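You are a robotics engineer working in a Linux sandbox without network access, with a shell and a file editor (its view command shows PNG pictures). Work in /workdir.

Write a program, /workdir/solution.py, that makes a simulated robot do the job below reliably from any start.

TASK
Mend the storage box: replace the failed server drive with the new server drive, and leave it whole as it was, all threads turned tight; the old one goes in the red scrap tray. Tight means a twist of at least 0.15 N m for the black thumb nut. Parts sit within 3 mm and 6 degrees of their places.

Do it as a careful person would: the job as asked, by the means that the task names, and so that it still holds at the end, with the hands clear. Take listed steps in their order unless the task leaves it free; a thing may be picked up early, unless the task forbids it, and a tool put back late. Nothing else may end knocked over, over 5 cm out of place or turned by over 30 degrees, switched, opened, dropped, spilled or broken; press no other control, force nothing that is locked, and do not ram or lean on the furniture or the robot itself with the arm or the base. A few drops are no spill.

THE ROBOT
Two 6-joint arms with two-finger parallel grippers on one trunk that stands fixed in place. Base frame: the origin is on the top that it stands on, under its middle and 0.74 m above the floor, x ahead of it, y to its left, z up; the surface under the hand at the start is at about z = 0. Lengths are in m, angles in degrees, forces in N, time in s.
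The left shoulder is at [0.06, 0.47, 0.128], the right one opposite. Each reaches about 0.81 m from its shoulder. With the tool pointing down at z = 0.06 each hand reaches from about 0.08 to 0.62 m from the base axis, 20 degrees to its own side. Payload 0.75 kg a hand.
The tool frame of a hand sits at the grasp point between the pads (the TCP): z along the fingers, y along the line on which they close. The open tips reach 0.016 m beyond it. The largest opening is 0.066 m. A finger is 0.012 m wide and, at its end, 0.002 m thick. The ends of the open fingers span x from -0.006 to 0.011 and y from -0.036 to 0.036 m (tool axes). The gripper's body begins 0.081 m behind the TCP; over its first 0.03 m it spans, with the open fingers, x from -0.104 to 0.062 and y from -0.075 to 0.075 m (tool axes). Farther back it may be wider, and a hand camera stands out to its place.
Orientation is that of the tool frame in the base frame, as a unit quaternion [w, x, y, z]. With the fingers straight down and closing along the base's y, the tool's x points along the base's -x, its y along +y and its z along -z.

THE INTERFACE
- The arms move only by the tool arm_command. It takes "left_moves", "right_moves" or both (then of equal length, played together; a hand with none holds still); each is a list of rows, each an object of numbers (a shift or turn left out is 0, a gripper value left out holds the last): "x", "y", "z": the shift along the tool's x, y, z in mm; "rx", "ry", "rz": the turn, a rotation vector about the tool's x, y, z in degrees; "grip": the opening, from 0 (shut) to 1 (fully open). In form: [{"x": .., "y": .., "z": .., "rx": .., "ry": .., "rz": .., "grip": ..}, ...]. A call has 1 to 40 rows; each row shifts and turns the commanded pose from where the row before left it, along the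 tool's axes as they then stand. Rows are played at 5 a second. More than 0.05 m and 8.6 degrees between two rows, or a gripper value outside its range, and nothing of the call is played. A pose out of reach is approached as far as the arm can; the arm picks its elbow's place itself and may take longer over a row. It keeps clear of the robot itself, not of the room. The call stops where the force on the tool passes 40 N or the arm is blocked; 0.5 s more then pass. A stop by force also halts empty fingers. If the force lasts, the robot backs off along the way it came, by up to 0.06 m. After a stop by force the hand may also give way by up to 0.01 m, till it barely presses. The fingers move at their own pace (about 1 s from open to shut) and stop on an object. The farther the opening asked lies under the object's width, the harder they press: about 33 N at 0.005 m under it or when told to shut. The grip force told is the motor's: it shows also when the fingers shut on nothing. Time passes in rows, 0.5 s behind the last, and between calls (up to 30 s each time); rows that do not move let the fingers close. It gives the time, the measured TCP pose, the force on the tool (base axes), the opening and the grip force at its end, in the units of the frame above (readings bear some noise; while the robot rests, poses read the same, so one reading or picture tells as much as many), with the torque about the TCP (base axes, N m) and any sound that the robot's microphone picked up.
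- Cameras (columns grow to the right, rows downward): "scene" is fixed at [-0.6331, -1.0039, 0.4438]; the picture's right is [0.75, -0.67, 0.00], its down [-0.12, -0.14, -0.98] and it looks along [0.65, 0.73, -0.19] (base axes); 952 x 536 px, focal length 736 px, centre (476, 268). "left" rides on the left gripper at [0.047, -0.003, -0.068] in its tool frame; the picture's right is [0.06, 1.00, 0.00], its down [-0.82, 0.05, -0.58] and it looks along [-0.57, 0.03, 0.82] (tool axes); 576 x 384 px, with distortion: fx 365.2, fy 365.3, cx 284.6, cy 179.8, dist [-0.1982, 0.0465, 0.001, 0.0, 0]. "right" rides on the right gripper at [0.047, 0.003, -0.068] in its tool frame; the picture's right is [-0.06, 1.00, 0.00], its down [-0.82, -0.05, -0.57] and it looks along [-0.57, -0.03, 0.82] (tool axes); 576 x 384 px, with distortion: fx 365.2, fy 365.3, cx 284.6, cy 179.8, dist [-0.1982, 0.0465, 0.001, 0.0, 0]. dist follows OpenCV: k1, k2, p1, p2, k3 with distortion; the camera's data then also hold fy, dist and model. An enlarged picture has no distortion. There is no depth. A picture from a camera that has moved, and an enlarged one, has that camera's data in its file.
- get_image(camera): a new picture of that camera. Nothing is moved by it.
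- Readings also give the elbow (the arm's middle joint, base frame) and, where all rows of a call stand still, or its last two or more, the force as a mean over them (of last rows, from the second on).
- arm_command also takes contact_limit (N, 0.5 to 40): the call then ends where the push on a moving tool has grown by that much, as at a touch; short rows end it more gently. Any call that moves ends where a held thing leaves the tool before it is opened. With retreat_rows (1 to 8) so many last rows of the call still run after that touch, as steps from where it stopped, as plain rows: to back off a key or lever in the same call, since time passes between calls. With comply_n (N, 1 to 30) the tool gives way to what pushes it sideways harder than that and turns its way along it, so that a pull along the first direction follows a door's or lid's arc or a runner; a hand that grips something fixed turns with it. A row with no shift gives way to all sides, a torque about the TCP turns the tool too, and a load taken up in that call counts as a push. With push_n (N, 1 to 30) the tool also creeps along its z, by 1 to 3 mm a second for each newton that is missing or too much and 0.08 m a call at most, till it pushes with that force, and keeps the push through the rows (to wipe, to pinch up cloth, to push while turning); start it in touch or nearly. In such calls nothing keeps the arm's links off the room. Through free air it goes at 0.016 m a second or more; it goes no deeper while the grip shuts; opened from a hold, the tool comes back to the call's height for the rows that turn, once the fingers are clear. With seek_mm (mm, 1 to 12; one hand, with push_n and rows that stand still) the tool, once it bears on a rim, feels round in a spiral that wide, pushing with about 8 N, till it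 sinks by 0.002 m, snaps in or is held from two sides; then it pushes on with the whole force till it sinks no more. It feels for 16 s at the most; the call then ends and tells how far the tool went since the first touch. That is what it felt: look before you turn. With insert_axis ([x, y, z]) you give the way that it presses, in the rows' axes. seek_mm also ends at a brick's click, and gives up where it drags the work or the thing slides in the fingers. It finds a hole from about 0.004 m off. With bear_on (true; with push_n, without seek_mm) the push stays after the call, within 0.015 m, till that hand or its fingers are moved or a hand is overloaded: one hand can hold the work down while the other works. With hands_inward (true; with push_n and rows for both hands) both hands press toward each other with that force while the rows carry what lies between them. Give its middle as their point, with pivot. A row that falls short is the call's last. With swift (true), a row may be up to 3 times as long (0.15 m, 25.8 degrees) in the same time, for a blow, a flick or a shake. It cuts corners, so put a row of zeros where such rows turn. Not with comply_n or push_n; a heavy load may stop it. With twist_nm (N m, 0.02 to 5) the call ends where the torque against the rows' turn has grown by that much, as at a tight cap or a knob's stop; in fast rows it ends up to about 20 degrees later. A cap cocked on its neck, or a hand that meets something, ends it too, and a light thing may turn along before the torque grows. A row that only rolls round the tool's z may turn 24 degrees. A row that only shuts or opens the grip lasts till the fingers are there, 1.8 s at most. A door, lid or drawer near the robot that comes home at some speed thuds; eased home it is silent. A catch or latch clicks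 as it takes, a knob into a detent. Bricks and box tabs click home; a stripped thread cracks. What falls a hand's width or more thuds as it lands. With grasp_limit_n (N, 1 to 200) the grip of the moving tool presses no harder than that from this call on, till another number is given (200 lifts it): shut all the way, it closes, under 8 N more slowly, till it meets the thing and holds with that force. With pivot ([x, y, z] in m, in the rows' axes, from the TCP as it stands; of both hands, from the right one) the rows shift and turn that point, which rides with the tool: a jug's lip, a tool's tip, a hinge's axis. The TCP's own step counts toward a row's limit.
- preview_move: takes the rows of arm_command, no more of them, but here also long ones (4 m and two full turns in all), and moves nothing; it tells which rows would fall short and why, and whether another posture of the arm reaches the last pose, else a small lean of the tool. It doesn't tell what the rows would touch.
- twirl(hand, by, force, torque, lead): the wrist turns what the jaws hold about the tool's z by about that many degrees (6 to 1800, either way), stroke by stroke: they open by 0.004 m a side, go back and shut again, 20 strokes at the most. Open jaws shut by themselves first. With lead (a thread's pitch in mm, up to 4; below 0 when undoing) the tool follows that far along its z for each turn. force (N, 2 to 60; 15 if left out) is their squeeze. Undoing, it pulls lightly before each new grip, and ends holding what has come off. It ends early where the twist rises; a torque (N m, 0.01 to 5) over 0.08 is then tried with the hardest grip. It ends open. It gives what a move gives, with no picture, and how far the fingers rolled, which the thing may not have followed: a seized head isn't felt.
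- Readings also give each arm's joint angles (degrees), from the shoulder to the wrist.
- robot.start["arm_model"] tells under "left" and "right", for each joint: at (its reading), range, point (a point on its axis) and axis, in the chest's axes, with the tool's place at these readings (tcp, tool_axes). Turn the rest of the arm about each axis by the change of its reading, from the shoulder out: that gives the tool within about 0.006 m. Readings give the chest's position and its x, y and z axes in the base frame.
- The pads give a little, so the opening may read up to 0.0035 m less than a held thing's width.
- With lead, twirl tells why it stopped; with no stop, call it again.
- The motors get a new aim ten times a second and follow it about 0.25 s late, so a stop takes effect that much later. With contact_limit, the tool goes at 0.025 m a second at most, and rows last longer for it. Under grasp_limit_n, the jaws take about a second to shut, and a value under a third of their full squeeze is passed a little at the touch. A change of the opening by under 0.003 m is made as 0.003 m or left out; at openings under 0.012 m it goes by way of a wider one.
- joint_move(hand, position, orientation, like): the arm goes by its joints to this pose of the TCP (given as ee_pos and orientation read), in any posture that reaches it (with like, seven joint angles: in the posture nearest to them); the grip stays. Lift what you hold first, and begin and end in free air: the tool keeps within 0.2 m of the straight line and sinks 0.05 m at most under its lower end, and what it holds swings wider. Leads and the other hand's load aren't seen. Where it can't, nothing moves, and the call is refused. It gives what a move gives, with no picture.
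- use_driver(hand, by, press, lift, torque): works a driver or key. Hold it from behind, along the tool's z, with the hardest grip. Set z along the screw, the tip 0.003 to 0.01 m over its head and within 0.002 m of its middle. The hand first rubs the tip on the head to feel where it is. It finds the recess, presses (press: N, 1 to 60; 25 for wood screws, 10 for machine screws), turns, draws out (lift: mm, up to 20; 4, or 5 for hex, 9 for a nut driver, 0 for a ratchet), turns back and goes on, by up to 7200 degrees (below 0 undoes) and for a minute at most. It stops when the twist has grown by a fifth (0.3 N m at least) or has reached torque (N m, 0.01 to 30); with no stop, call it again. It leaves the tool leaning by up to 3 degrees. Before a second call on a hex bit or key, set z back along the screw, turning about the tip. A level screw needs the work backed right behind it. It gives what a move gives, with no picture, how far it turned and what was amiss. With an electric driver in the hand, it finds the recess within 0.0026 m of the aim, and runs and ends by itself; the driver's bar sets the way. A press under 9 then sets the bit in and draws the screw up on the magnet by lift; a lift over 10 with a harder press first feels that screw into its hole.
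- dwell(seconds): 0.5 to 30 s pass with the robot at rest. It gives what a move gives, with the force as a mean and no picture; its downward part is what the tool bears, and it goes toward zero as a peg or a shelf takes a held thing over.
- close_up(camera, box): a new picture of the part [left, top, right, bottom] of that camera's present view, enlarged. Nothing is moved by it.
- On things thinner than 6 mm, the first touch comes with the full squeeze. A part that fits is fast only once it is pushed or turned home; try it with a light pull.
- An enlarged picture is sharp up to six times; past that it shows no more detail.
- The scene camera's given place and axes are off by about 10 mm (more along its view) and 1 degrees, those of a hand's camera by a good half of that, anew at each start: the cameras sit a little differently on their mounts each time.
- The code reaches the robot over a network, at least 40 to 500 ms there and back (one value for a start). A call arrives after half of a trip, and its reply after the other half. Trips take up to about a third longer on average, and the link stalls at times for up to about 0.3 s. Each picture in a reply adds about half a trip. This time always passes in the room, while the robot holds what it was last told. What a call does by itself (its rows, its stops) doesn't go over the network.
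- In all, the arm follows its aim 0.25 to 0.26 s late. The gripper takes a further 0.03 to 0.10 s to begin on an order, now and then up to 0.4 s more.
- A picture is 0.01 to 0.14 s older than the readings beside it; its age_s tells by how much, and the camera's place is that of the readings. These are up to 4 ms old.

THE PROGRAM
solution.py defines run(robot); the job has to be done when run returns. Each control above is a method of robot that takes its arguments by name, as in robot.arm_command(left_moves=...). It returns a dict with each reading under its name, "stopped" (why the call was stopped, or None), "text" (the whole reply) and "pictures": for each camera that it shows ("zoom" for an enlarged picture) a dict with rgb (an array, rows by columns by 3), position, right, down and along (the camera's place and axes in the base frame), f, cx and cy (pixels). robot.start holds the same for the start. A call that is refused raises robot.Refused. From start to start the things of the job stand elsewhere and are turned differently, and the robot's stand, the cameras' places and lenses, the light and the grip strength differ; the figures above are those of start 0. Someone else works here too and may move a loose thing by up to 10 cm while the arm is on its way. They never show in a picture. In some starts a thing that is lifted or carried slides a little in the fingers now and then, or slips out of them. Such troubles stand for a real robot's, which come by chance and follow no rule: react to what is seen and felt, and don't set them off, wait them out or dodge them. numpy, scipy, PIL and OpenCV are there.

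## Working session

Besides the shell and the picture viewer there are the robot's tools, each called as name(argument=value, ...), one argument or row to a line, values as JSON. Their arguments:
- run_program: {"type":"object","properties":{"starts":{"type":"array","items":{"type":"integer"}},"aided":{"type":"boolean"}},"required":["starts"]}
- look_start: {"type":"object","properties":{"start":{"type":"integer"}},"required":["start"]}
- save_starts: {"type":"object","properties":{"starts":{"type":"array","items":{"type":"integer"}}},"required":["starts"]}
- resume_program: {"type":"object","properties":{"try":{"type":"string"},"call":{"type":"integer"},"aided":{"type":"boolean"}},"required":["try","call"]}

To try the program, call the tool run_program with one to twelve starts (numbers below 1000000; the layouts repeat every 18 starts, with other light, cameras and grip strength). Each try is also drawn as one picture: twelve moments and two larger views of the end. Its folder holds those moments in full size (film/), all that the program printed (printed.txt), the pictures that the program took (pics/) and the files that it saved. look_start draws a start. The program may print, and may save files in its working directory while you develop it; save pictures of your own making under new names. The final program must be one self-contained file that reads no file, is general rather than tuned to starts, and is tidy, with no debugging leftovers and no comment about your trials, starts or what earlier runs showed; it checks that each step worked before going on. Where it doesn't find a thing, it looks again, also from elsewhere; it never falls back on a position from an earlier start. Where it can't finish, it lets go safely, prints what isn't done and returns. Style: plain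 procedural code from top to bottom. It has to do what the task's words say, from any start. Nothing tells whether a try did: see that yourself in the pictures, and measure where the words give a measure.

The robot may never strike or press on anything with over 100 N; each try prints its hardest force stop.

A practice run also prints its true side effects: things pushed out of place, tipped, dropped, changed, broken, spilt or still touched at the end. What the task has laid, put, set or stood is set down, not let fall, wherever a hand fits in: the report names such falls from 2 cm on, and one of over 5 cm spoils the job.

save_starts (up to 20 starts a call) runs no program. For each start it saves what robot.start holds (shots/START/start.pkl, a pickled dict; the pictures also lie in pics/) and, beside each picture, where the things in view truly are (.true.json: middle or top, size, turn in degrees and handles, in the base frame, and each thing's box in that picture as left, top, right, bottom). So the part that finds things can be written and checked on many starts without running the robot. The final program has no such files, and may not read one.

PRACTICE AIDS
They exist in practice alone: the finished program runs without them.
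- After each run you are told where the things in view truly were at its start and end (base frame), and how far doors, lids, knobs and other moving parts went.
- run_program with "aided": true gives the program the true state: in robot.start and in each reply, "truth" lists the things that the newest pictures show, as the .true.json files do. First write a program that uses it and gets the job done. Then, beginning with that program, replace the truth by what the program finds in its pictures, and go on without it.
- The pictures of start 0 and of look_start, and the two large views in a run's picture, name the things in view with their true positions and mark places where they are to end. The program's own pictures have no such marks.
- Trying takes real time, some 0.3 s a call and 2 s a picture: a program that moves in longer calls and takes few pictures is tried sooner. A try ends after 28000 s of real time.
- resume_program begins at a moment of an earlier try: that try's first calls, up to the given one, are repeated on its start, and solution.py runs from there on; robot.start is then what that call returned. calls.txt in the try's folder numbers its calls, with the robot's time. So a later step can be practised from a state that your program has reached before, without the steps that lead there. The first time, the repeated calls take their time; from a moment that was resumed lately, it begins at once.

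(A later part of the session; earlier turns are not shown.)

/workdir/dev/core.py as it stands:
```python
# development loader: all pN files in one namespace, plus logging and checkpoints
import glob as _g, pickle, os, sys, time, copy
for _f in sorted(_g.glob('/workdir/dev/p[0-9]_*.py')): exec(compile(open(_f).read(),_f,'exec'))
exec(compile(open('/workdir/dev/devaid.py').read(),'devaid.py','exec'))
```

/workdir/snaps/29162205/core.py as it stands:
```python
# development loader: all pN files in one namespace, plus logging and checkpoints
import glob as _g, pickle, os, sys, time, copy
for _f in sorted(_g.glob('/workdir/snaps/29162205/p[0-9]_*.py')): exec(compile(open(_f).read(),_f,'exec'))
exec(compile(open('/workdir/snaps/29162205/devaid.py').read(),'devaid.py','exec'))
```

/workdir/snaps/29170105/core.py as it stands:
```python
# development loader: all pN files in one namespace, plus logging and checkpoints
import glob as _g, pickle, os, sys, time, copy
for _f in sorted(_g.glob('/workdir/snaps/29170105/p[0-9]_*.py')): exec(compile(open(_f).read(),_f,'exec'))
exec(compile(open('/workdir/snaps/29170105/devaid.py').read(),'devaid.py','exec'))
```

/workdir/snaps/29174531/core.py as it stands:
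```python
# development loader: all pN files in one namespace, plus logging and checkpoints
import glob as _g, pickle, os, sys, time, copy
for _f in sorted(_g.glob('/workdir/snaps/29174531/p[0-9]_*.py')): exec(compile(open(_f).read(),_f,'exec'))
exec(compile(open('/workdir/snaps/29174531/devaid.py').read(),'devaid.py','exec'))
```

```bash
cd /workdir/dev; cat p6_lost.py; cat t_case.py
```

```text
# ---------------------------------------------------------------- finding a fallen part, in any pose

def skin(solids, count=200):
    """Points spread evenly over the outside of the solids, with their normals and colours."""
    corners = lattice(solids, 1)
    low, size = corners.min(0), np.ptp(corners, axis=0)
    step = np.sqrt(2 * size @ np.roll(size, 1) / count)
    points, normals, looks = [], [], []
    for normal in np.vstack([np.eye(3), -np.eye(3)]):
        cells = np.where(normal, 1, np.ceil(size / step)).astype(int)
        eye = low + 1000 * normal
        rays = low + size * (np.argwhere(np.ones(cells)) + 0.5) / cells - eye
        reach, which, _ = cast(solids, eye, rays)
        points += list(eye + rays[which >= 0] * reach[which >= 0, None])
        normals += [normal * np.prod(np.where(normal, 1, size / cells / step))] * (which >= 0).sum()
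        looks += [list(TONE).index(solids[k][2]) for k in which[which >= 0]]
    return np.array(points), np.array(normals), np.array(looks)


def evidence(pic, name, before=None):
    """For each line of sight: how far the known things are, and for each colour whether it speaks for a part (1) or against (-1).

    What else stands on the table is told by an earlier picture from the same place, else by the map.
    """
    eye, ways = inv(pic["eye"])[:3, 3], RAYS @ pic["eye"][:3, :3]
    depth, known = eye[2] / np.maximum(-ways[:, 2], 1e-3), np.full(len(RAYS), "table", object)

    def showing(pic, points):
        u, seen = in_view(pic, points)
        return {colour: mask[tuple(u[:, ::-1].round().astype(int).T)] & seen for colour, mask in colours(pic).items()}, seen

    def near(mask):
        return cv2.dilate(mask.astype(np.uint8).reshape(-1, len(SIGHTS)), np.ones((5, 5))).ravel()

    if before:
        known[~showing(before, apply(before["eye"], eye + ways * depth[:, None]))[0]["table"]] = "grey"
    for solids, T in surroundings(pic["hand"], pic["eye"], name)[:-1]:
        reach, which, face = cast(solids, inv(T)[:3, 3], RAYS @ T[:3, :3])
        hit = reach < depth
        depth[hit], known[hit] = reach[hit], np.where(face == 2, np.array([solid[2] for solid in solids])[which], "grey")[hit]
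    heights = widened(S["heights"], 0.015)
    for share in () if before else np.linspace(0.3, 1, 30):
        points = eye + ways * (depth * share)[:, None]
        known[under(heights, points) > np.maximum(points[:, 2], 0.002)] = "grey"
    shows, seen = showing(pic, RAYS)
    stands_out = np.where(shows["bare"], -1.0, seen * (1.0 - near(known != "table")))
    definite = np.any([shows[colour] for colour in ("bare", "dark", "light", "red", "orange", "blue")], 0)
    maps = []
    for colour in list(TONE)[:-1]:
        alike = ("dark", "grey", "light") if colour == "grey" else (colour, "grey")[:1 + (colour in ("dark", "light"))]
        shaded = shows["dark"] & (colour == "light")
        maps.append(stands_out + np.where(shows[colour], 1.0 - near(np.isin(known, alike)), -1.0 * (definite & ~shaded)))
    if name in NUTS:  # something large that is new doesn't speak for a nut
        maps = [m * np.where(m > 0, 1.3 - 1.5 * cv2.blur(np.maximum(m, 0).reshape(-1, len(SIGHTS)), (21, 21)).ravel(), 0.7) for m in maps]
    return pic["eye"], depth.astype(np.float32), np.array(maps, np.float32) / 2


def vote(view, points, looks):
    """What one view says of points (camera axes) having these colours; nothing if they are out of sight."""
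    _, depth, maps = view
    cells = ((points[..., :2] / np.maximum(points[..., 2:], 0.01) - SIGHTS[[0, 40]]) / (SIGHTS[1] - SIGHTS[0]) + 0.5).astype(int)
    k = np.clip(cells[..., 1], 0, len(SIGHTS) - 81) * len(SIGHTS) + np.clip(cells[..., 0], 0, len(SIGHTS) - 1)
    return maps[looks, k] * (points[..., 2] < depth[k] + 0.012)


def played_down(view, place, radius):
    """The view with less weight on what it shows round a place."""
    eye, depth, maps = view
    aside = np.linalg.norm(np.cross(unit(RAYS), apply(eye, place)), axis=1)
    return eye, depth, np.where((aside < radius) & (maps > 0), 0.2 * maps, maps)


def pose_judge(name, views):
    """A function that tells, for many centres and turns of a part, how well its colours explain what is new in the views."""
    points, normals, looks = skin(MODEL[name])
    points, ground = points - centre_of(name), terrain(0.01, [name])

    def worth(places, turns):
        R = turns.as_matrix()
        placed = places[:, None] + points @ R.transpose(0, 2, 1)
        afloat = (placed[..., 2] - under(ground, placed.reshape(-1, 3)).reshape(len(R), -1)).min(1)
        total = -3000 * (np.maximum(-0.002 - placed[..., 2].min(1), 0) + np.maximum(afloat - 0.005, 0))
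        for view in views:
            facing = np.einsum("nij,ni->nj", R, unit(inv(view[0])[:3, 3] - places)) @ normals.T
            Q = apply(view[0], places)[:, None] + points @ (view[0][:3, :3] @ R).transpose(0, 2, 1)
            total += (np.maximum(facing, 0) * vote(view, Q, looks)).sum(1)
        return total

    return worth


def likely_poses(name, views, spots):
    """The poses of a part near one of the spots that suit the views best: on each of its sides, and at any slant (last)."""
    if not views or not len(spots):
        return []
    rng, (points, _, looks) = np.random.default_rng(len(views)), skin(MODEL[name])
    gain = sum(vote(view, apply(view[0], spots)[:, None], np.unique(looks)).max(1) for view in views)
    spots = spots[np.argsort(-gain)[:400]]
    worth = pose_judge(name, [view for view in views if np.abs(vote(view, apply(view[0], spots), looks[0])).sum() > 3])
    points, found = points - centre_of(name), []
    for up in UPS + [None]:
        slant = Rotation.random(1500, rng) if up is None else Rotation.from_rotvec(np.radians(tipping(up)))
        turns = Rotation.from_euler("z", rng.uniform(0, 7, (1500, 1))) * slant
        places = spots[(len(spots) * rng.random(1500)**2).astype(int)] - turns.apply(rng.choice(points, 1500) * rng.random((1500, 1)))
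        for spread in np.geomspace(1.2, 0.1, 18 if up is None else 9):
            parents = rng.choice(np.argsort(-worth(places, turns))[:int(3 + 25 * spread)], 300)
            step = rng.normal(size=(300, 6)) * spread * rng.random((300, 1))**1.5
            places = places[parents] + step[:, :3] * (0.003 + 0.25 * points.max())
            turns = Rotation.from_rotvec(step[:, 3:] * [0.4 * (up is None), 0.4 * (up is None), 0.4]) * turns[parents]
        worths = worth(places, turns)
        k = worths.argmax()
        found.append((worths[k], frame(places[k], turns[k].as_matrix()) @ frame(-centre_of(name)), up is None))
    found.sort(key=lambda entry: -entry[0])
    trace('likely', [(round(w), round(T[2, 2], 1), free) for w, T, free in found])
    return [(T, free) for value, T, free in found if value > max(0.75 * found[0][0], 2)]


def alike(name, A, B):
    """Whether two poses of a part look much the same; a nut is round, and all parts look the same from the back."""
    same = np.abs(A[:3, 0] @ B[:3, 0]) > 0.98 or name in NUTS
    return same and A[:3, 2] @ B[:3, 2] > 0.98 and np.linalg.norm(apply(A, centre_of(name)) - apply(B, centre_of(name))) < 0.008


def in_tray(name, pose):
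    return (np.abs(apply(inv(where("tray")) @ pose, centre_of(name))) < [0.062, 0.077, 0.06]).all()


def choose_pose(name, pics, poses):
    """Enter a fallen part where its edges match best: at one of the poses or where it was thought to be, either way
    round, or on its seat. Tells whether they match well.
    """
    guesses = []
    for T, free in poses + [(where(name), True)]:
        height, centre = apply(T, corners_of(name))[:, 2].min() - 0.004 * in_tray(name, T), apply(T, centre_of(name))
        grounded = height < 0.008 and not free
        spread = [4, 4, 0.5 if grounded else 4] + [6 if free else 0.7] * 2 + [6]
        for turn, trust in ((ORIGIN, 1), (180 * T[:3, 0] if free else [0, 0, 180], 0.97)):
            pose = raised(nudge(np.r_[ORIGIN, turn], centre) @ T, -height * grounded)
            if not any(alike(name, pose, other) and weight > 0.95 for other, _, weight in guesses):
                guesses.append((pose, spread, trust * (1 if grounded else 0.9)))
    if np.linalg.norm(gap(guesses[0][0], seat_of(name))[:2]) < 100:
        guesses.append((seat_of(name), [2, 2, 1, 0.5, 0.5, 1], 1))
    start, best = (S["x"], S["P"]), (-np.inf,)
    for T, spread, trust in guesses:
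        S["x"], S["P"] = start[0].copy(), start[1].copy()
        put(name, T, FIXED)
        give(name, spread, apply(T, centre_of(name)))
        review(pics * 2, name, 0.55)
        shares, counts = np.array([agreement(pic, name) for pic in pics]).T
        worth = trust * (counts.sum() * shares.mean()**0.1 if name in NUTS else shares.mean())  # a nut's collar adds faint edges
        trace('guess', brief(T), '%.2f' % T[2, 2], '->', brief(where(name)), '%.2f' % where(name)[2, 2], 'worth %.3f' % worth)
        if worth > best[0]:
            best = (worth, S["x"], S["P"], S["parts"][name], trust * np.sort(shares)[-3:].mean())
    S["x"], S["P"], S["parts"][name] = best[1:4]
    review(pics)
    return best[4] > (0.5 if name in NUTS else 0.66)


def agreement(pic, name):
    """The share and the number of a part's edge points that a picture shows where they should be."""
    solids, others = MODEL[name] + NUT_HOLES * (name in NUTS), surroundings(pic["hand"], pic["eye"], name)
    found = match(pic, lambda T: visible_edges(pic, solids, T, others), pic["eye"] @ where(name), centre_of(name), np.eye(6) / 2)
    return (found["score"], found["count"]) if found else (0.3, 0)


SIGHTS = np.linspace(-1.05, 1.05, 271)
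RAYS = np.dstack(np.meshgrid(SIGHTS, SIGHTS[40:-40], 1.0)).reshape(-1, 3)
UPS = [rot([turn, 0, 0])[2] for turn in (0, 90, 146, 180)] + [np.array([1.0, 0, 0])]  # at 146 degrees the hood lies on its handle
# choose_pose offline on saved close looks: t_case.py RUNPREFIX [name filter] [-v] [n ...]
import sys,glob,time
from core import *
import core
from viz import mosaic
def load_case(f):
    run=f.split('/')[-2]; name,eyes,poses,st,t=pickle.load(open(f,'rb')); pics=[loadpic(run,n) for n,_ in eyes]
    S.clear(); S.update(st); S['reply']=None; core.take_reply=lambda r:0
    for p,(n,e) in zip(pics,eyes): p['eye']=e
    return name,pics,t
def cases(prefix,key=''):
    for f in sorted(glob.glob('/workdir/runs/%s*/case*.pkl'%prefix)):
        name,eyes,poses,st,t=pickle.load(open(f,'rb'))
        tag=f.split('/')[-2][:3]+'_'+f.split('/')[-2][9:]+':'+f[-7:-4]+' '+name
        if any(k in tag for k in key.split(',')): yield f,tag,t and np.linalg.norm(st['parts'][name]['pose'][:3,3]+st['parts'][name]['pose'][:3,:3]@centre_of(name)-t['centre'])<0.06
if __name__=='__main__':
    v='-v' in sys.argv; core.trace=lambda *a: v and a[0] in('guess','likely') and print('   ',*a); ims=[]
    for f,tag,there in cases(*sys.argv[1:3]):
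        if not there and '-a' not in sys.argv: continue
        wide=[]
        if 'nut' not in tag and tag[4:10] not in ('82:589','83:457','85:417','85:380'):
            import t_surv; name,sp,_,_=t_surv.load_survey(f.split('/')[-2],int(f[-7:-4])); wide=[evidence(p,name,b) for p,b in zip(sp,S['survey'])]
        name,pics,t=load_case(f); t0=time.time()
        spots=np.vstack([level(z, 0.01).reshape(-1, 3) for z in np.arange(0.008, 0.22, 0.016)])
        near=np.linalg.norm((spots - apply(where(name), centre_of(name)))[:, :2], axis=1) < 0.05
        DEV['share']=0; ps=likely_poses(name,[evidence(p,name) for p in pics]+wide,spots[near]); ok=ps and core._choose_pose(name,pics,ps); T=where(name)
        print(tag,'ok' if ok else 'NO','' if there else 'absent','tilt %.0f/%s'%(np.degrees(np.arccos(np.clip(T[2,2],-1,1))),t and t['tilt']),t and (apply(T,centre_of(name))-t['centre'])*1000,'agree',np.round([100*agreement(p,name)[0] for p in pics]).astype(int),'%.0fs'%(time.time()-t0),flush=True)
        for p in pics:
            p['fits']={}; note_joints(p['hand'],p['q']); see(p,name,0); im=overlay(p,1,0.6); ims.append(cv2.resize(im,(300,int(300*im.shape[0]/im.shape[1])),interpolation=cv2.INTER_AREA))
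        ims+=[ims[-1]*0]*(4-len(pics))
    if '-p' in sys.argv: mosaic(ims,4,sc=1,labels=['']*len(ims))
```

```bash
cd /workdir/dev; export OMP_NUM_THREADS=1 OPENBLAS_NUM_THREADS=1; python3 t_case.py 061_start124 nut -v 2>&1 | tail -40; python3 t_case.py 062_start136 nut -v 2>&1 | tail -40
```

```text
    likely [(71, np.float64(-0.9), True), (70, np.float64(-0.8), False), (69, np.float64(1.0), False), (69, np.float64(-1.0), False), (69, np.float64(0.0), False), (69, np.float64(0.0), False)]
    guess (282 -149 166 y-49 t24) -0.92 -> (282 -149 166 y-49 t24) -0.92 worth 83.562
    guess (285 -144 152 y-49 t24) 0.92 -> (283 -146 152 y-53 t3) 1.00 worth 225.272
    guess (279 -145 165 y85 t34) -0.83 -> (279 -145 165 y85 t34) -0.83 worth 64.796
    guess (288 -146 165 y-95 t34) -0.83 -> (288 -146 165 y-95 t34) -0.83 worth 55.876
    guess (285 -146 146 y146 t0) 1.00 -> (283 -146 152 y147 t0) 1.00 worth 234.766
    guess (285 -146 146 y-34 t0) 1.00 -> (282 -146 152 y-32 t0) 1.00 worth 228.147
    guess (284 -146 167 y55 t0) -1.00 -> (282 -146 170 y56 t0) -1.00 worth 244.521
    guess (284 -146 167 y-125 t0) -1.00 -> (282 -146 170 y-124 t0) -1.00 worth 237.031
    guess (289 -155 159 y-142 t90) 0.00 -> (289 -155 159 y-142 t90) 0.00 worth 71.785
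    guess (280 -143 159 y38 t90) 0.00 -> (280 -143 159 y38 t90) 0.00 worth 25.662
    guess (291 -153 157 y-135 t90) 0.00 -> (291 -153 157 y-135 t90) 0.00 worth 43.271
    guess (280 -142 157 y45 t90) 0.00 -> (280 -142 157 y45 t90) 0.00 worth 19.623
    guess (292 -144 152 y-48 t63) 0.46 -> (292 -144 152 y-48 t63) 0.46 worth 53.339
    guess (279 -144 159 y-48 t63) -0.46 -> (279 -144 159 y-48 t63) -0.46 worth 19.142
    guess (226 -183 151 y-124 t0) 1.00 -> (226 -183 151 y-124 t0) 1.00 worth 2.182
061_124:180 right nut ok  tilt 180/0 [0.3235 2.2272 3.3728] agree [51 64 61 64] 11s
    likely [(64, np.float64(-0.1), True), (61, np.float64(0.0), False), (59, np.float64(0.0), False), (54, np.float64(1.0), False), (53, np.float64(-1.0), False), (52, np.float64(-0.8), False)]
    guess (336 -651 12 y29 t84) -0.10 -> (336 -651 13 y30 t89) -0.02 worth 267.843
    guess (328 -638 11 y29 t84) 0.10 -> (327 -636 12 y30 t89) 0.01 worth 221.380
    guess (336 -652 12 y-150 t90) 0.00 -> (336 -651 12 y121 t89) -0.02 worth 298.019
    guess (329 -639 12 y30 t90) 0.00 -> (327 -636 12 y120 t90) 0.00 worth 243.898
    guess (333 -645 0 y-65 t0) 1.00 -> (333 -645 0 y-65 t0) 1.00 worth 52.176
    guess (333 -644 15 y-155 t0) -1.00 -> (333 -644 15 y-155 t0) -1.00 worth 42.091
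    guess (329 -648 19 y156 t34) -0.83 -> (330 -649 19 y162 t34) -0.83 worth 97.366
    guess (332 -640 19 y-24 t34) -0.83 -> (332 -640 19 y-24 t34) -0.83 worth 87.662
061_124:193 right nut ok  tilt 91/90 [4.0875 2.3905 1.0263] agree [65 97 64 72] 8s
    likely [(88, np.float64(-1.0), True), (88, np.float64(1.0), False), (87, np.float64(-1.0), False), (85, np.float64(-0.8), False), (83, np.float64(0.0), False), (83, np.float64(0.0), False)]
    guess (333 -637 17 y27 t12) -0.98 -> (331 -639 20 y28 t0) -1.00 worth 277.734
    guess (331 -639 2 y27 t12) 0.98 -> (331 -639 2 y27 t0) 1.00 worth 260.604
    guess (332 -639 0 y-117 t0) 1.00 -> (332 -639 0 y-117 t0) 1.00 worth 294.820
    guess (332 -638 15 y58 t0) -1.00 -> (332 -639 16 y59 t0) -1.00 worth 299.084
    guess (327 -640 19 y110 t34) -0.83 -> (327 -640 19 y110 t34) -0.83 worth 100.728
    guess (335 -637 19 y-70 t34) -0.83 -> (335 -637 19 y-70 t34) -0.83 worth 47.110
    guess (328 -647 12 y161 t90) 0.00 -> (328 -647 12 y161 t90) 0.00 worth 60.790
    guess (333 -633 12 y-19 t90) 0.00 -> (333 -633 12 y-19 t90) 0.00 worth 58.883
061_124:206 right nut ok  tilt 180/0 [4.0624 2.2213 0.4531] agree [70 62 64 63] 9s
    guess (264 -54 15 y23 t0) -1.00 -> (264 -54 15 y23 t0) -1.00 worth 61.901
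    guess (264 -54 0 y-86 t0) 1.00 -> (264 -54 0 y-86 t0) 1.00 worth 71.625
    guess (263 -47 12 y12 t90) 0.00 -> (263 -47 12 y12 t90) 0.00 worth 41.706
    guess (266 -62 12 y-168 t90) 0.00 -> (266 -62 12 y-168 t90) 0.00 worth 21.798
    guess (274 -48 12 y-53 t90) 0.01 -> (273 -46 11 y-52 t89) 0.03 worth 221.848
    guess (262 -57 12 y-53 t90) -0.01 -> (260 -59 12 y-52 t88) -0.03 worth 132.455
062_136:111 right nut ok  tilt 89/90 [-0.7938  4.036   0.1799] agree [89 82 86 85] 7s
    likely [(25, np.float64(-0.2), True), (19, np.float64(0.0), False), (19, np.float64(0.0), False), (18, np.float64(-0.8), False), (14, np.float64(-1.0), False), (13, np.float64(1.0), False)]
    guess (296 -45 13 y91 t79) -0.19 -> (296 -45 13 y91 t79) -0.19 worth 41.398
    guess (282 -48 10 y91 t79) 0.19 -> (282 -48 10 y91 t79) 0.19 worth 22.361
    guess (297 -45 12 y-78 t90) 0.00 -> (297 -45 12 y-78 t90) 0.00 worth 46.495
    guess (282 -48 12 y102 t90) 0.00 -> (282 -48 12 y102 t90) 0.00 worth 31.917
    guess (297 -50 12 y-102 t90) 0.00 -> (297 -50 12 y-102 t90) 0.00 worth 48.569
    guess (283 -46 12 y78 t90) 0.00 -> (283 -46 12 y78 t90) 0.00 worth 24.025
    guess (334 -47 12 y38 t89) 0.02 -> (334 -47 12 y38 t89) 0.02 worth 0.000
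    guess (323 -56 12 y38 t89) -0.02 -> (323 -56 12 y38 t89) -0.02 worth 0.000
062_136:120 right nut NO  tilt 90/0 [5.8505 3.0126 3.9   ] agree [24 23 30 22] 6s
    likely [(37, np.float64(-0.0), True), (30, np.float64(0.0), False), (29, np.float64(-0.8), False), (27, np.float64(0.0), False), (25, np.float64(-1.0), False), (24, np.float64(1.0), False)]
    guess (241 -99 10 y-84 t89) -0.02 -> (241 -99 10 y-84 t89) -0.02 worth 7.062
    guess (255 -97 10 y-84 t89) 0.02 -> (255 -97 10 y-84 t89) 0.02 worth 0.716
    guess (241 -102 12 y97 t90) 0.00 -> (241 -102 12 y97 t90) 0.00 worth 9.533
    guess (256 -100 12 y-83 t90) 0.00 -> (256 -100 12 y-83 t90) 0.00 worth 18.968
    guess (250 -102 19 y-84 t34) -0.83 -> (250 -102 19 y-84 t34) -0.83 worth 3.756
    guess (241 -103 19 y96 t34) -0.83 -> (241 -103 19 y96 t34) -0.83 worth 11.037
    guess (260 -103 11 y77 t85) -0.08 -> (260 -103 11 y77 t85) -0.08 worth 7.906
    guess (245 -100 10 y77 t85) 0.08 -> (245 -100 10 y77 t85) 0.08 worth 4.847
    guess (190 -114 151 y-88 t0) 1.00 -> (190 -114 151 y-88 t0) 1.00 worth 0.512
062_136:168 right nut NO  tilt 90/0 [-35.4698 -49.9072   3.9   ] agree [28  2  1  2] 5s
    likely [(30, np.float64(0.1), True), (30, np.float64(0.0), False), (28, np.float64(0.0), False), (24, np.float64(1.0), False), (23, np.float64(-1.0), False), (23, np.float64(-0.8), False)]
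    guess (295 -53 9 y-112 t86) 0.06 -> (294 -54 15 y-101 t70) -0.34 worth 120.468
    guess (281 -49 10 y-112 t86) -0.06 -> (280 -45 9 y-102 t70) 0.34 worth 99.088
    guess (296 -49 12 y-87 t90) 0.00 -> (296 -49 12 y-87 t90) 0.00 worth 68.152
    guess (281 -50 12 y93 t90) 0.00 -> (281 -50 12 y93 t90) 0.00 worth 45.814
    guess (296 -53 12 y-105 t90) 0.00 -> (296 -53 12 y-105 t90) 0.00 worth 61.132
    guess (281 -49 12 y75 t90) 0.00 -> (281 -49 12 y75 t90) 0.00 worth 46.658
    guess (285 -50 0 y-68 t0) 1.00 -> (285 -50 0 y-67 t0) 1.00 worth 275.761
    guess (285 -50 15 y172 t0) -1.00 -> (285 -49 16 y173 t0) -1.00 worth 278.252
    guess (291 -50 19 y-88 t34) -0.83 -> (291 -50 19 y-88 t34) -0.83 worth 104.196
    guess (282 -50 19 y92 t34) -0.83 -> (282 -50 19 y92 t34) -0.83 worth 79.493
062_136:248 right nut ok  tilt 180/0 [1.17   1.572  0.1849] agree [66 56 73 65] 6s
```

```bash
cd /workdir/dev; cat p8_skills.py
```

```text
# ---------------------------------------------------------------- looking

def survey(shift=0.0):
    """Take pictures all over the table from high above it."""
    pics = []
    for hand in SIDE:
        for k, (x, y) in enumerate(((0.26 - shift, 0.46), (0.38, 0.22 + shift), (0.16 + shift, 0.1))):
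            for turn in (-135, -45, 45, 135)[::(-1)**k]:
                swing(hand, [upright(hand, [x, y * SIDE[hand], 0.32], turn + 600 * shift)], FULL_OPENING)
                pics.append(picture(hand))
        swing(hand, [rest_pose(hand)])
    return pics


def middle_of(name):
    """The middle of a part's upper half, and the distance from which it fits well into a picture."""
    corners = lattice(assembly(name), 1)
    low, high = corners.min(0), corners.max(0)
    distance = 0.16 + 0.4 * (high - low)[:2].max() + 0.12 * (name in S["fallen"])
    return apply(where(name), low + (high - low) * [0.5, 0.5, 0.75]), distance


def look_at(hand, name, earlier=(), faces=0):
    """A picture of a part from where the hand sees most of it, and from another side than the earlier pictures.

    With faces, views along the part's x are preferred: they show the drives' labels.
    """
    if not riders(OTHER[hand]):
        park(OTHER[hand])
    target, distance = middle_of(name)
    sides = [unit(inv(pic["eye"])[:3, 3] - target) for pic in earlier if pic["hand"] == hand]

    def worth(T):
        side = unit((T @ S[hand]["mount"])[:3, 3] - target)
        new = min([0.8] + [np.linalg.norm(side - other) for other in sides])
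        return (1 + edges_from(hand, T, name)) * new * (1 + faces * (side @ where(name)[:3, 0])**2)

    poses = viewpoints(hand, target, distance, (-15, 5, 25))
    if not poses:
        return []
    travel(hand, max(poses, key=worth), FULL_OPENING)
    return [picture(hand)]


def nearer_hands(name):
    return sorted(SIDE, key=lambda hand: np.linalg.norm(where(name)[:3, 3] - shoulder(hand)))


def locate(name, hand=None):
    """Find a part where it was last seen, else round about there, else anywhere on the table."""
    hand = hand or nearer_hands(name)[0]
    seated = S["parts"][name]["owner"] == "chassis"
    name = "chassis" if seated else name
    loosen(name, [3, 3, 0.2, 0.1, 0.1, 2])
    pics, feet = [], (0, 0.004) if "drive" in name else (0,)
    for looker in (hand, hand, OTHER[hand]):
        new = look_at(looker, name, pics)
        pics += new
        if new and (see(new[0], name, 0.72) or len(pics) > 1 and identify(name, pics, feet)):
            return
    for looker in SIDE:
        park(looker)
    if not identify(name, pics + survey(), feet):
        if name in GRIP:
            S["fallen"][name] = GRIP[name]["width"]
        raise Trouble("the %s can't be found" % name)


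def find_label(pics):
    """Tell which of the new drive's broad faces bears the label."""
    name, close = "new drive", []
    for hand in nearer_hands(name) * 3:
        for pic in look_at(hand, name, close, 20):
            close.append(pic)
            pics = pics + [dict(pic, eye=inv(where(hand + " camera")))] if see(pic, name) else pics
        label = label_votes(name, 1, pics) - label_votes(name, -1, pics)
        trace('label', label)
        if abs(label) > 0.9:
            break
    put(name, where(name) @ flat(0, 0, 180 * (label < 0)), [3, 3, 0.5, 0.5, 0.5, 2])


def inspect(name):
    """Pictures of a fallen part from four sides, as they are and, if it is small in them, enlarged."""
    pics, close, place = [], [], apply(where(name), centre_of(name))
    for hand in np.repeat(nearer_hands(name), 4):
        for pic in look_at(hand, name, pics) if len(pics) < 4 else ():
            middle = np.clip(project(pic, apply(pic["eye"], place)), 60, np.array(pic["rgb"].shape[1::-1]) - 60)
            pics.append(pic)
            close.append(picture(hand, np.r_[middle - 60, middle + 60]) if name in NUTS else pic)
    for landmark in ("chassis", "tray"):
        loosen(landmark, [2, 2, 0, 0, 0, 1])
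        review(pics, landmark)
    review(pics + close)
    return pics, close


def changes_on_table(name):
    """Look all over the table again, for what may be the part and wasn't there at first."""
    for hand in SIDE:
        park(hand)
    loosen("chassis", [3, 3, 0, 0, 0, 2])
    pics = survey()
    review(pics, "chassis")
    return [evidence(pic, name, before) for pic, before in zip(pics, S["survey"])]


def find_fallen(name):
    """Find a fallen part in whatever pose: where it was let go, else round about there, else anywhere on the table."""
    spots, views = np.vstack([level(z, 0.01).reshape(-1, 3) for z in np.arange(0.008, 0.22, 0.016)]), []
    for attempt in range(7):
        for _ in range(2):  # what shows aside of where it was sought gets a second look
            place, (pics, close) = apply(where(name), centre_of(name)), inspect(name)
            away = np.linalg.norm((spots - place)[:, :2], axis=1)
            poses = likely_poses(name, [evidence(pic, name) for pic in close] + views * (name not in NUTS), spots[away < 0.05])
            matches = pics and choose_pose(name, close, poses)
            aside = np.linalg.norm(apply(where(name), centre_of(name)) - place)
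            if matches and aside < 0.06:
                return
            views += [evidence(pic, name) for pic in pics]
            if aside < 0.02:
                break
        views += changes_on_table(name) if attempt == 1 else []
        views = [played_down(view, place, 0.04 * bool(attempt)) for view in views]
        for pose, _ in likely_poses(name, views, spots[away < (2 if attempt else 0.25)])[:1]:
            put(name, pose, FIXED)
    raise Trouble("the fallen %s can't be found" % name)


def watch(hand, name, axis):
    """Bring the other hand to where it sees both the box and the part held over it, looking along an axis of the box."""
    other, target = OTHER[hand], apply(where("chassis"), [0, 0, 0.14])

    def worth(T):
        across = abs(unit((T @ S[other]["mount"])[:3, 3] - target) @ where("chassis")[:3, axis])
        return edges_from(other, T, name) * edges_from(other, T, "chassis")**0.5 * (0.1 + across**2)

    poses = viewpoints(other, target, 0.27, (10, 25, 40, 55))
    if poses:
        travel(other, max(poses, key=worth), FULL_OPENING)
    return [hand] + [other] * bool(poses)


def check_hold(name, hands):
    """Measure anew how a part sits in the fingers; the cameras of these hands look at it, and at the box if it is near."""
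    hand = S["parts"][name]["owner"]
    pics = [picture(looker) for looker in hands]
    near = np.linalg.norm(where(name)[:2, 3] - where("chassis")[:2, 3]) < 0.12
    start, fits = (S["x"], S["P"]), []
    for slip in (0.7, 4):
        S["x"], S["P"] = start[0].copy(), start[1].copy()
        give(name, slip * np.array([1, 0.1, 1, 0.15, 1.5, 0.15]))  # it slides and turns in the plane of the pads
        matches = [see(pic, name, 0.6) for pic in pics]
        fits.append((sum(np.array([found["count"], found["score"]]) for found in matches if found), S["x"], S["P"]))
    S["x"], S["P"] = fits[int(np.all(0.96 * fits[1][0] > fits[0][0]))][1:]  # a long slide has to fit clearly better
    loosen("chassis", [0.4, 0.4, 0, 0, 0, 0.15])
    for pic in pics if near else ():
        see(pic, "chassis", 0.6)


# ---------------------------------------------------------------- taking and setting down

def carrying(name, pose):
    """The tool pose that puts a held part at a pose."""
    return pose @ inv(S["parts"][name]["pose"] @ nudge(value(name)))


def glance(hand, name, least):
    """Tell whether a part shows right under the hand, and refine its place."""
    pic, seated = picture(hand), S["parts"][name]["owner"] == "chassis"
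    give("chassis" if seated else name, [1, 1, 0, 0, 0, 0.5], where("chassis" if seated else name)[:3, 3])
    return any([seated and see(pic, "chassis"), see(pic, name, least)])


def reach_for(hand, name, hold):
    """Bring the open fingers round a part, looking on the way; close by, the hand's shadow hides some of its edges."""
    def grasp(height=0.0):
        return backed(name, where(name) @ hold, height)

    park(OTHER[hand])
    travel(hand, grasp(0.04) if name in S["fallen"] else lifted(hand, grasp(), grasp()[2, 3] + 0.05), opening_for(name))
    for height, least in ((0.022, 0.55), (0, 0.48), (None, 0.4)):
        if not glance(hand, name, least) and name not in S["fallen"]:
            raise Trouble("the %s isn't where it was" % name)
        if height is not None:
            line(hand, grasp(height), 8)
            settle(hand, lambda: grasp(height), [1, 1, 2 if height else 1, 0.7, 0.7, 1], tries=5)


def close_on(hand, name):
    set_grip(hand, 0)
    if not holding(hand, name):
        set_grip(hand, opening_for(name))
        raise Trouble("the fingers didn't close on the " + name)


def pull(hand, name, start, forces):
    """Pull a part straight up from the tool pose start, harder and harder; tells whether it came along."""
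    q = readings_for(hand, start)
    for force in forces:
        S["heard"], free_rise = "", gap(forward(hand, q + leaning_on(hand, [0, 0, force])), forward(hand, q))[2]
        stopped, rise = bear(hand, q, force), gap(where(hand), start)[2]
        trace('pull', force, gap(where(hand), start), 'of %.0f' % free_rise, S["reply"][hand + "_contact_force"], S[hand]["width"])
        if not holding(hand, name):
            return False
        if S["heard"] or rise > 0.6 * free_rise:
            bear(hand, readings_for(hand, raised(start, rise / 1000)), 0)
            return True
        if stopped:
            break
    bear(hand, q, 0)
    return False


def hold_down(hand, T):
    """Lean on the box with the shut fingertips, at the tool pose T in the box's frame."""
    for k in range(3):
        (line if k else travel)(hand, run_up(where("chassis") @ T)[k], opening=0)
        see(picture(hand), "chassis", 0.6)
    settle(hand, lambda: run_up(where("chassis") @ T)[-1], [1.5, 1.5, 4, 2, 2, 2], tries=4)
    line(hand, raised(where("chassis") @ T, -0.004), 3, free=False, contact_limit=6)
    bear(hand, S[hand]["q"], -30)
    trace('held down', offset(where("chassis") @ T, where(hand)), S["reply"][hand + "_contact_force"])


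def unplug(hand, name):
    """Pull a drive off its plug; if that takes more than the box weighs, the other hand holds the box down."""
    start, held, other = where(hand), inv(where(hand)) @ where(name), OTHER[hand]
    free = pull(hand, name, start, (10, 14, 18))
    T = None if free or not holding(hand, name) else pressing_pose(other)
    if T is not None:
        hold_down(other, inv(where("chassis")) @ T)
        free = pull(hand, name, start, (24, 29, 34, 39, 44))
        bear(other, S[other]["q"], 0)
        for pose in run_up(T)[::-2]:
            line(other, pose, 10, free=False)
    if not free:
        S["barred"] = [(hand, name, "chassis")] * (T is None and holding(hand, name))
        set_grip(hand, GRIP[name]["opening"])
        line(hand, raised(where(hand), 0.04), 8)
        raise Trouble("the %s doesn't come free" % name)
    put(name, held, [1, 0.3, 1, 0.4, 1, 0.4], hand)
    park(other)


def holes_of(name):
    """The lower mouths of a part's two holes, in the box's frame."""
    depth = ROD_TIP - SEAT[name][2, 3] - ON_RODS[name]
    return apply(inv(where("chassis")) @ where(name), [[s * ROD, 0, depth] for s in BOTH])


def level_on_rod(hand, name):
    """A part that hangs askew on a rod binds there: turn it level about that hole, so that no corner comes down."""
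    T, corners = where(name), corners_of(name)
    aside, hole = min((np.hypot(abs(hole[0]) - ROD, hole[1]), tuple(hole)) for hole in holes_of(name))
    if aside < 0.012 and 0.85 < abs(T[2, 2]) < np.cos(np.radians(1.5)):
        goal = nudge(np.r_[ORIGIN, tipping(T[:3, 2] * np.sign(T[2, 2]))], apply(where("chassis"), hole)) @ T
        goal = raised(goal, max((apply(T, corners) - apply(goal, corners))[:, 2].max(), 0))
        line(hand, carrying(name, goal), 2, free=False, contact_limit=12)


def pick(hand, name, hold):
    """Take a part and lift it clear of where it was, with less force than would lift the box."""
    owner = S["parts"][name]["owner"]
    reach_for(hand, name, hold)
    close_on(hand, name)
    start = where(hand)
    if owner and "drive" in name:
        unplug(hand, name)
    else:
        hand_to(name, hand, np.full(6, 0.4))
    top = start[2, 3] + (GRIP[name]["lift"] if owner else 0.04)
    for _ in range(6):
        if name in ON_RODS:
            level_on_rod(hand, name)
        stopped = line(hand, raised(where(hand), max(top - where(hand)[2, 3], 0.01)), 5, free=False, contact_limit=12)
        check_hold(name, [hand])
        if not stopped and where(hand)[2, 3] > top - 0.016:
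            return
    line(hand, start, 5, free=False, contact_limit=12)
    let_go(hand, name, owner)
    raise Trouble("the %s is caught and can't be lifted" % name)


def unhook(hand, name):
    """Open the fingers by stages; a pad that has caught on the handle and drags it along is scraped off lengthwise."""
    for opening, force in ((0.03, 12), (0.042, 15), (0.054, 18), (0.066, 20)):
        before = where(name)
        set_grip(hand, opening)
        loosen(name, [1, 5, 0.5, 0.5, 0.5, 1])
        dragged = not see(picture(hand), name, 0.6) or abs(offset(before, where(name), [0, 0, 0.1])[1]) > 3.5
        trace('unhook', offset(before, where(name), [0, 0, 0.1]))
        if not dragged:
            return
        T, shifts = where(hand), np.outer(np.sin(np.linspace(0, 2 * np.pi, 13)), 0.014 * before[:3, 0])
        path = [readings_for(hand, frame(shift) @ T) + leaning_on(hand, [0, 0, -force]) for shift in shifts]
        play(hand, path + [readings_for(hand, T)], free=False)
        loosen(name, [8, 3, 0.5, 0.5, 0.5, 2])
        see(picture(hand), name, 0.6)


def let_go(hand, name, owner=None):
    """Open the fingers and draw them straight up off a part."""
    hand_to(name, owner, [0.7, 0.7, 1, 0.5, 0.5, 0.5])
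    if name == "hood" and name not in S["fallen"]:
        unhook(hand, name)
    set_grip(hand, max(opening_for(name), S[hand]["width"]))
    T = where(hand)
    line(hand, backed(name, T, 0.04) if name in S["fallen"] else lifted(hand, T, T[2, 3] + 0.045), 8)


def tip_down(hand, name):
    """Lower a part that leans on one end, in an arc about that end; it turns between the pads as the tool comes upright."""
    T, corners = where(hand) @ frame([0, 0, PAD]), apply(where(name), corners_of(name))
    foot, turn, back = corners[corners[:, 2].argmin()], tipping(where(name)[:3, 2]), tipping(-T[:3, 2])
    path = [frame(apply(nudge(np.r_[ORIGIN, share * turn], foot), T[:3, 3]), rot(0.7 * share * back) @ T[:3, :3])
            for share in np.linspace(0, 0.95, 25)]
    put(name, inv(path[-1] @ frame([0, 0, -PAD])) @ nudge(np.r_[ORIGIN, 0.95 * turn], foot) @ where(name), SEATED, hand)
    play(hand, [readings_for(hand, pose @ frame([0, 0, -PAD])) for pose in path], free=False, contact_limit=15)


def set_down(hand, name, pose):
< truncated lines 325-334 >
...(name)[:2, 3], heading(where(name)), pose[2, 3]), [1.5, 1.5, 0.5, 0.2, 0.2, 1])
        if not see(picture(hand), name, 0.6):
            locate(name, hand)


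def lay_aside(hand, name, goals=()):
    set_down(hand, name, free_spot(hand, name, goals))


def fetch(name, goals):
    """Take a part with a hand that reaches one of the goals(), if need be by way of the table; gives hand and goal."""
    for _ in range(2):
        choice = choose_grasp(name, where(name), goals())
        locate(name, choice and choice[0])
        choice = choose_grasp(name, where(name), goals())
        if choice:
            pick(choice[0], name, choice[1])
            return choice[0], choice[2]
        choice = choose_grasp(name, where(name))
        if not choice:
            break
        pick(choice[0], name, choice[1])
        lay_aside(choice[0], name, goals())
    raise Trouble("the %s is out of reach" % name)


def drag(hand, name, T, way):
    """Press on a part with the shut fingertips, at the tool pose T, and draw it along a way."""
    park(OTHER[hand])
    hold = inv(where(name)) @ T
    travel(hand, backed(name, T, 0.04), 0)
    glance(hand, name, 0.5)
    line(hand, backed(name, where(name) @ hold, 0.006), 8)
    settle(hand, lambda: raised(where(name) @ hold, 0.005), [1, 1, 2, 2, 2, 2], tries=5)
    path = [frame(share * way) @ where(name) @ hold for share in np.r_[0, 0, np.linspace(0, 1, 20)]]
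    play(hand, [readings_for(hand, pose) + leaning_on(hand, [0, 0, -5]) for pose in path], free=False)
    trace('dragged', gap(where(hand), path[-1]), S["reply"][hand + "_contact_force"])
    line(hand, backed(name, path[-1], 0.04), 8, free=False)
    put(name, frame(way) @ where(name), FIXED)


def recover(name):
    """Find a fallen part and move it, by stages if need be, till it stands upright on the bare table or lies in its place."""
    for _ in range(6):
        find_fallen(name)
        pose = where(name)
        stands = pose[2, 2] > 0.98
        roomy = under(distances(terrain(0, [name]) > 0), apply(pose, corners_of(name))).min() > 0.015
        if alike(name, pose, seat_of(name)) and abs(off_seat(name)[2]) < 3:
            return hand_to(name, "chassis", FIXED)
        if stands and roomy or name == "old drive" and in_tray(name, pose):
            return
        pinch = choose_pinch(name)
        push = not pinch and not roomy and choose_drag(name)
        if pinch:
            hand, hold, S["fallen"][name] = pinch
            pick(hand, name, hold)
            lay_aside(hand, name)
        elif push:
            drag(push[0], name, *push[1:])
        elif stands:
            return
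        else:
            raise Trouble("the fallen %s is out of reach" % name)
    raise Trouble("the fallen %s can't be set upright" % name)


def seat_of(name, height=0.0):
    return where("chassis") @ raised(S["seat"][name], height)


def off_seat(name):
    """How far a part lies from its seat."""
    return offset(seat_of(name), where(name))


def feel_about(hand, T, force, width):
    """Lean on what lies under the tool pose T and rub to and fro, so that a hole finds its rod."""
    out = unit((T[:3, 3] - shoulder(hand)) * [1, 1, 0])
    side, lean = np.cross([0, 0, 1], out), leaning_on(hand, [0, 0, -force])
    path = [readings_for(hand, T), readings_for(hand, T) + lean]
    for k in range(1, 33):
        shift = min(1, k / 8) * np.sin(k * np.pi / 2) * out + np.interp(k, [0, 8, 24, 32], [0, 1, -1, 0]) * side
        path.append(readings_for(hand, frame(width * shift) @ T) + lean)
    play(hand, path, free=False)


# ---------------------------------------------------------------- the steps of the job

def take_off(name):
    """Lift the hood, the fan bridge or the clamp bar off the rods and lay it on the table."""
    if S["parts"][name]["owner"] != "chassis":
        return locate(name)
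    hand, _ = fetch(name, tuple)
    lay_aside(hand, name)


def put_on(name):
    """Thread the clamp bar, the fan bridge or the hood onto the rods and let it down to its seat."""
    hand, _ = fetch(name, lambda: [seat_of(name)])
    tips = ON_RODS[name]

    def over(height):
        return carrying(name, seat_of(name, height))

    travel(hand, over(GRIP[name]["lift"]))
    lookers = watch(hand, name, 1)
    check_hold(name, lookers)
    settle(hand, lambda: over(GRIP[name]["lift"]), [2, 2, 5, 1, 1, 0.7], tries=4)
    for attempt in range(6):
        line(hand, over(tips + 0.005), 6, free=False)
        check_hold(name, lookers)
        settle(hand, lambda: over(tips + 0.003), [0.8, 0.8, 1.5, 0.6, 0.4, 0.3], tries=6)
        feel_about(hand, over(tips), 2.5 + 0.3 * attempt, 0.002 + 0.0004 * attempt)
        line(hand, over(tips - 0.003), 2, free=False)
        check_hold(name, lookers)
        if holes_of(name)[:, 2].max() < ROD_TIP - 0.0015:
            break
    else:
        line(hand, over(GRIP[name]["lift"]), 6, free=False)
        park(OTHER[hand])
        raise Trouble("the %s doesn't go onto the rods" % name)
    for _ in range(4):
        line(hand, over(-0.001), 3, free=False, contact_limit=12)
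        if off_seat(name)[2] < 4:
            break
        feel_about(hand, over(off_seat(name)[2] / 1000), 1.5, 0.001)
    let_go(hand, name, "chassis")
    confirm_seat(name, lookers)


def looks_seated(name, pics):
    """Measure a part and the box, each by itself, and tell whether the part lies on its seat."""
    hand_to(name, None, [1, 1, 2, 1, 1, 0.5])
    loosen("chassis", [1, 1, 0, 0, 0, 0.4])
    seen = [(see(pic, "chassis"), see(pic, name, 0.6))[1] for pic in pics]
    hand_to(name, "chassis", FIXED)
    trace('seat', off_seat(name))
    return any(seen) and (np.abs(off_seat(name)) < [6, 6, 3, 2, 1.5, 3]).all()


def confirm_seat(name, lookers):
    """Check that a part has come all the way down, where rods or guides centre it; from then on it counts as seated."""
    pics = [picture(looker) for looker in lookers]
    further = (looks_seated(name, look_at(hand, name, pics)) for hand in nearer_hands("chassis"))
    if not looks_seated(name, pics) and not any(further):
        raise Trouble("the %s isn't in its place" % name)
    absorb("chassis", name, ORIGIN, S["seat"][name], np.diag([1, 1, 1, 1, 1, 4.0]))
    put(name, S["seat"][name], SEATED, "chassis")


def grip_nut(hand, name, turn):
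    """Turn the open fingers back round a nut, till the wrist stands at turn, centre them on it and shut them."""
    def grasp():
        return upright(hand, apply(where(name), [0, 0, GRIP[name]["height"]]), turn)

    set_grip(hand, 0.036)
    roll(hand, S[hand]["q"][5] * SIDE[hand] - readings_for(hand, grasp())[5] * SIDE[hand])
    glance(hand, name, 0.5)
    settle(hand, grasp, [0.8, 0.8, 1, 0.6, 0.6, 6], tries=5)
    close_on(hand, name)


def turn_nut(hand, name, turn, pause=0):
    torque = roll(hand, turn, pause)
    part = S["parts"][name]
    part["pose"] = raised(part["pose"], -PITCH * turn / 360)
    part["pose"][2, 3] = np.clip(part["pose"][2, 3], 0.151, 0.156)
    return torque


def comes_off(hand):
    """Pull lightly at a nut, again and again; one that its thread still holds is left as it was."""
    start, q = where(hand), S[hand]["q"]
    for force in (2, 2, 3, 3, 3):
        rise = gap(where(hand), start)[2] / 1000
        play(hand, [readings_for(hand, raised(start, rise + 0.0015)) + leaning_on(hand, [0, 0, force])], free=False)
        trace('pull', force, gap(where(hand), start)[:3], S["reply"][hand + "_contact_force"])
        if gap(where(hand), start)[2] > 3.5:
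            return True
    play(hand, [q], free=False)
    return False


def reach_for_nut(name, turn):
    """Bring a hand round a nut that is on its rod; gives that hand."""
    choice = choose_grasp(name, where(name))
    locate(name, choice and choice[0])
    choice = choose_grasp(name, where(name))
    if not choice:
        raise Trouble("the %s is out of reach" % name)
    grasp = upright(choice[0], apply(where(name), [0, 0, GRIP[name]["height"]]), turn)
    reach_for(choice[0], name, inv(where(name)) @ grasp)
    return choice[0]


def unscrew(name):
    """Undo a thumb nut and lay it on the table."""
    if S["parts"][name]["owner"] != "chassis":
        return locate(name)
    hand = reach_for_nut(name, -STROKE / 2)
    for _ in range(16):
        grip_nut(hand, name, -STROKE / 2)
        turn_nut(hand, name, -STROKE)
        if S["parts"][name]["pose"][2, 3] > 0.1545 and holding(hand, name) and comes_off(hand):
            break
    else:
        raise Trouble("the %s doesn't come off" % name)
    put(name, inv(raised(downward(ORIGIN, 0), GRIP[name]["height"])), [1, 0.3, 1, 0.5, 0.5, 0], hand)
    line(hand, raised(where(hand), GRIP[name]["lift"]), 5)
    lay_aside(hand, name)


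def start_nut(name):
    """Set a thumb nut on its rod and turn it till the thread holds it; gives the hand that is still on it."""
    hand, _ = fetch(name, lambda: [seat_of(name) @ flat(0, 0, yaw) for yaw in range(0, 360, 60)])

    def over(height):
        T = upright(hand, seat_of(name, 0.006 + height)[:3, 3], STROKE / 2)
        return frame(-T[:3, :3] @ (inv(where(hand)) @ where(name))[:3, 3]) @ T

    travel(hand, over(0.02))
    for attempt in range(5):
        check_hold(name, [hand])
        held = inv(where(hand)) @ where(name)
        if np.linalg.norm(held[:2, 3]) > 0.003 or held[2, 2] > -np.cos(np.radians(5)):
            raise Trouble("the %s sits askew in the fingers" % name)
        line(hand, over(0.004), 5)
        settle(hand, lambda: over(0.003), [0.6, 0.6, 1.5, 0.6, 0.6, 6], tries=6)
        line(hand, over(0), free=False)
        play(hand, [readings_for(hand, over(-0.0005)) + leaning_on(hand, [0, 0, -3])], free=False)
        trace('nut down', off_seat(name), S["reply"][hand + "_contact_force"])
        if attempt:
            feel_about(hand, over(-0.0005), 3, 0.001 + 0.0005 * attempt)
        roll(hand, STROKE)
        if not comes_off(hand):
            put(name, raised(S["seat"][name], 0.0045), SEATED, "chassis")
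            return hand
        line(hand, raised(where(hand), 0.012), 5)
        swing(hand, [over(0.015)])
    raise Trouble("the %s doesn't take the thread" % name)


def screw_on(name):
    """Put a thumb nut on its rod and turn it till the twist has risen enough over that of the free thread."""
    hand = reach_for_nut(name, STROKE / 2) if S["parts"][name]["owner"] == "chassis" else start_nut(name)
    running, enough, rises = S["running"].setdefault((hand, name), []), TIGHT, [0, 0]
    for _ in range(16):
        grip_nut(hand, name, STROKE / 2)
        turned, peak = 0, 0
        while turned < STROKE:
            step = 10 if max(rises[-4:]) > 0.07 else 100 if S["parts"][name]["pose"][2, 3] > 0.1522 else 30
            step = min(step, STROKE - turned)
            twist, turned = turn_nut(hand, name, step, 2), turned + step
            running += [min(twist, 0.15)] * (len(running) < 12)
            rises.append(twist - np.median(running))
            peak = max(peak, rises[-1])
            trace('twist %s %d %d %.2f %.2f w %.4f' % (name, _, turned, twist, rises[-1], S[hand]["width"]))
            if sorted(rises)[-3] > enough:  # single readings are noisy
                set_grip(hand, GRIP[name]["opening"])
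                line(hand, raised(where(hand), 0.04), 8)
                return confirm_seat(name, [hand])
            if S[hand]["width"] < 0.0207 or peak > max(0.15, rises[-1] + 0.12):  # the fingers slide: grip anew
                enough = max(enough - 0.015, 0.18)
                break
    raise Trouble("the %s doesn't get tight" % name)


def find_failed_drive():
    """Tell the bay of the drive with the red stripe, and which way the drives' labels face."""
    pics, stripe = [], [[0, y, 0.1] for y in np.linspace(-0.025, 0.025, 9)]
    for hand in nearer_hands("chassis") * 3:
        for pic in look_at(hand, "chassis", pics, 20 * bool(pics)):
            see(pic, "chassis")
            pics.append(dict(pic, eye=inv(where(hand + " camera"))))
        red = [count_colour(pics, apply(where(bay), stripe), "red")[1].sum() for bay in BAYS]
        label = label_votes(BAYS[-1], 1, pics) - label_votes(BAYS[0], -1, pics)
        trace('red', red, 'label', label)
        if sorted(red)[-1] > 6 + 2 * sorted(red)[-2] and abs(label) > 0.9:
            break
    else:
        raise Trouble("the failed drive can't be told from the others")
    for bay in BAYS:
        S["seat"][bay] = SEAT[bay] @ flat(0, 0, 180 * (label < 0))
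        put(bay, S["seat"][bay], SEATED, "chassis")
    bay = BAYS[int(np.argmax(red))]
    del S["parts"][bay]
    S["seat"]["old drive"] = S["seat"]["new drive"] = S["seat"][bay]
    put("old drive", S["seat"][bay], SEATED, "chassis")


def tray_spots():
    return [where("tray") @ flat(x, y, yaw, 0.004)
            for x, y in ((0, 0), (-0.02, -0.035), (-0.02, 0.035), (0.02, -0.035), (0.02, 0.035)) for yaw in range(0, 360, 45)]


def scrap_old_drive():
    """Pull the failed drive and stand it in the tray."""
    locate("tray")
    if in_tray("old drive", where("old drive")):
        return
    hand, spot = fetch("old drive", tray_spots)
    spot = inv(where("tray")) @ spot
    travel(hand, carrying("old drive", where("tray") @ raised(spot, 0.05)))
    if not see(picture(hand), "tray", 0.6):
        raise Trouble("the tray isn't where it was")
    set_down(hand, "old drive", where("tray") @ spot)


def fit_new_drive():
    """Slide the new drive into the empty bay and press it home."""
    name = "new drive"
    hand, _ = fetch(name, lambda: [seat_of(name)])

    def over(height):
        return carrying(name, seat_of(name, height))

    travel(hand, over(GRIP[name]["lift"]))
    lookers = watch(hand, name, 0)
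    heights = [GRIP[name]["lift"], 0.065]
    for attempt in range(5):
        for height in heights:
            line(hand, over(height), 8, free=False)
            check_hold(name, lookers)
            settle(hand, lambda: over(height), [1, 1, 4, 0.7, 0.7, 1], [0, 0, 0.1], tries=5)
        S["heard"] = ""
        line(hand, over(0.002), 5, free=False, contact_limit=12)
        if off_seat(name)[2] > 6:
            feel_about(hand, over(off_seat(name)[2] / 1000), 4, 0.003 + 0.0007 * attempt)
            line(hand, over(0.002), 5, free=False, contact_limit=12 + 2 * attempt)
        if off_seat(name)[2] < 6:
            break
        heights = [off_seat(name)[2] / 1000 + 0.006]
    else:
        line(hand, over(GRIP[name]["lift"]), 6, free=False)
        raise Trouble("the new drive doesn't go into its bay")
    for force in (12, 18, 24, 30, 35, 40, 45):
        stopped = bear(hand, readings_for(hand, over(0)), -force)
        trace('push', force, off_seat(name), S["reply"][hand + "_contact_force"], S["heard"])
        if S["heard"] or stopped:
            break
    snapped = bool(S["heard"])
    bear(hand, readings_for(hand, over(0)), 0)
    let_go(hand, name, "chassis")
    confirm_seat(name, lookers)
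    if not snapped:
        raise Trouble("the new drive hasn't snapped home")
```

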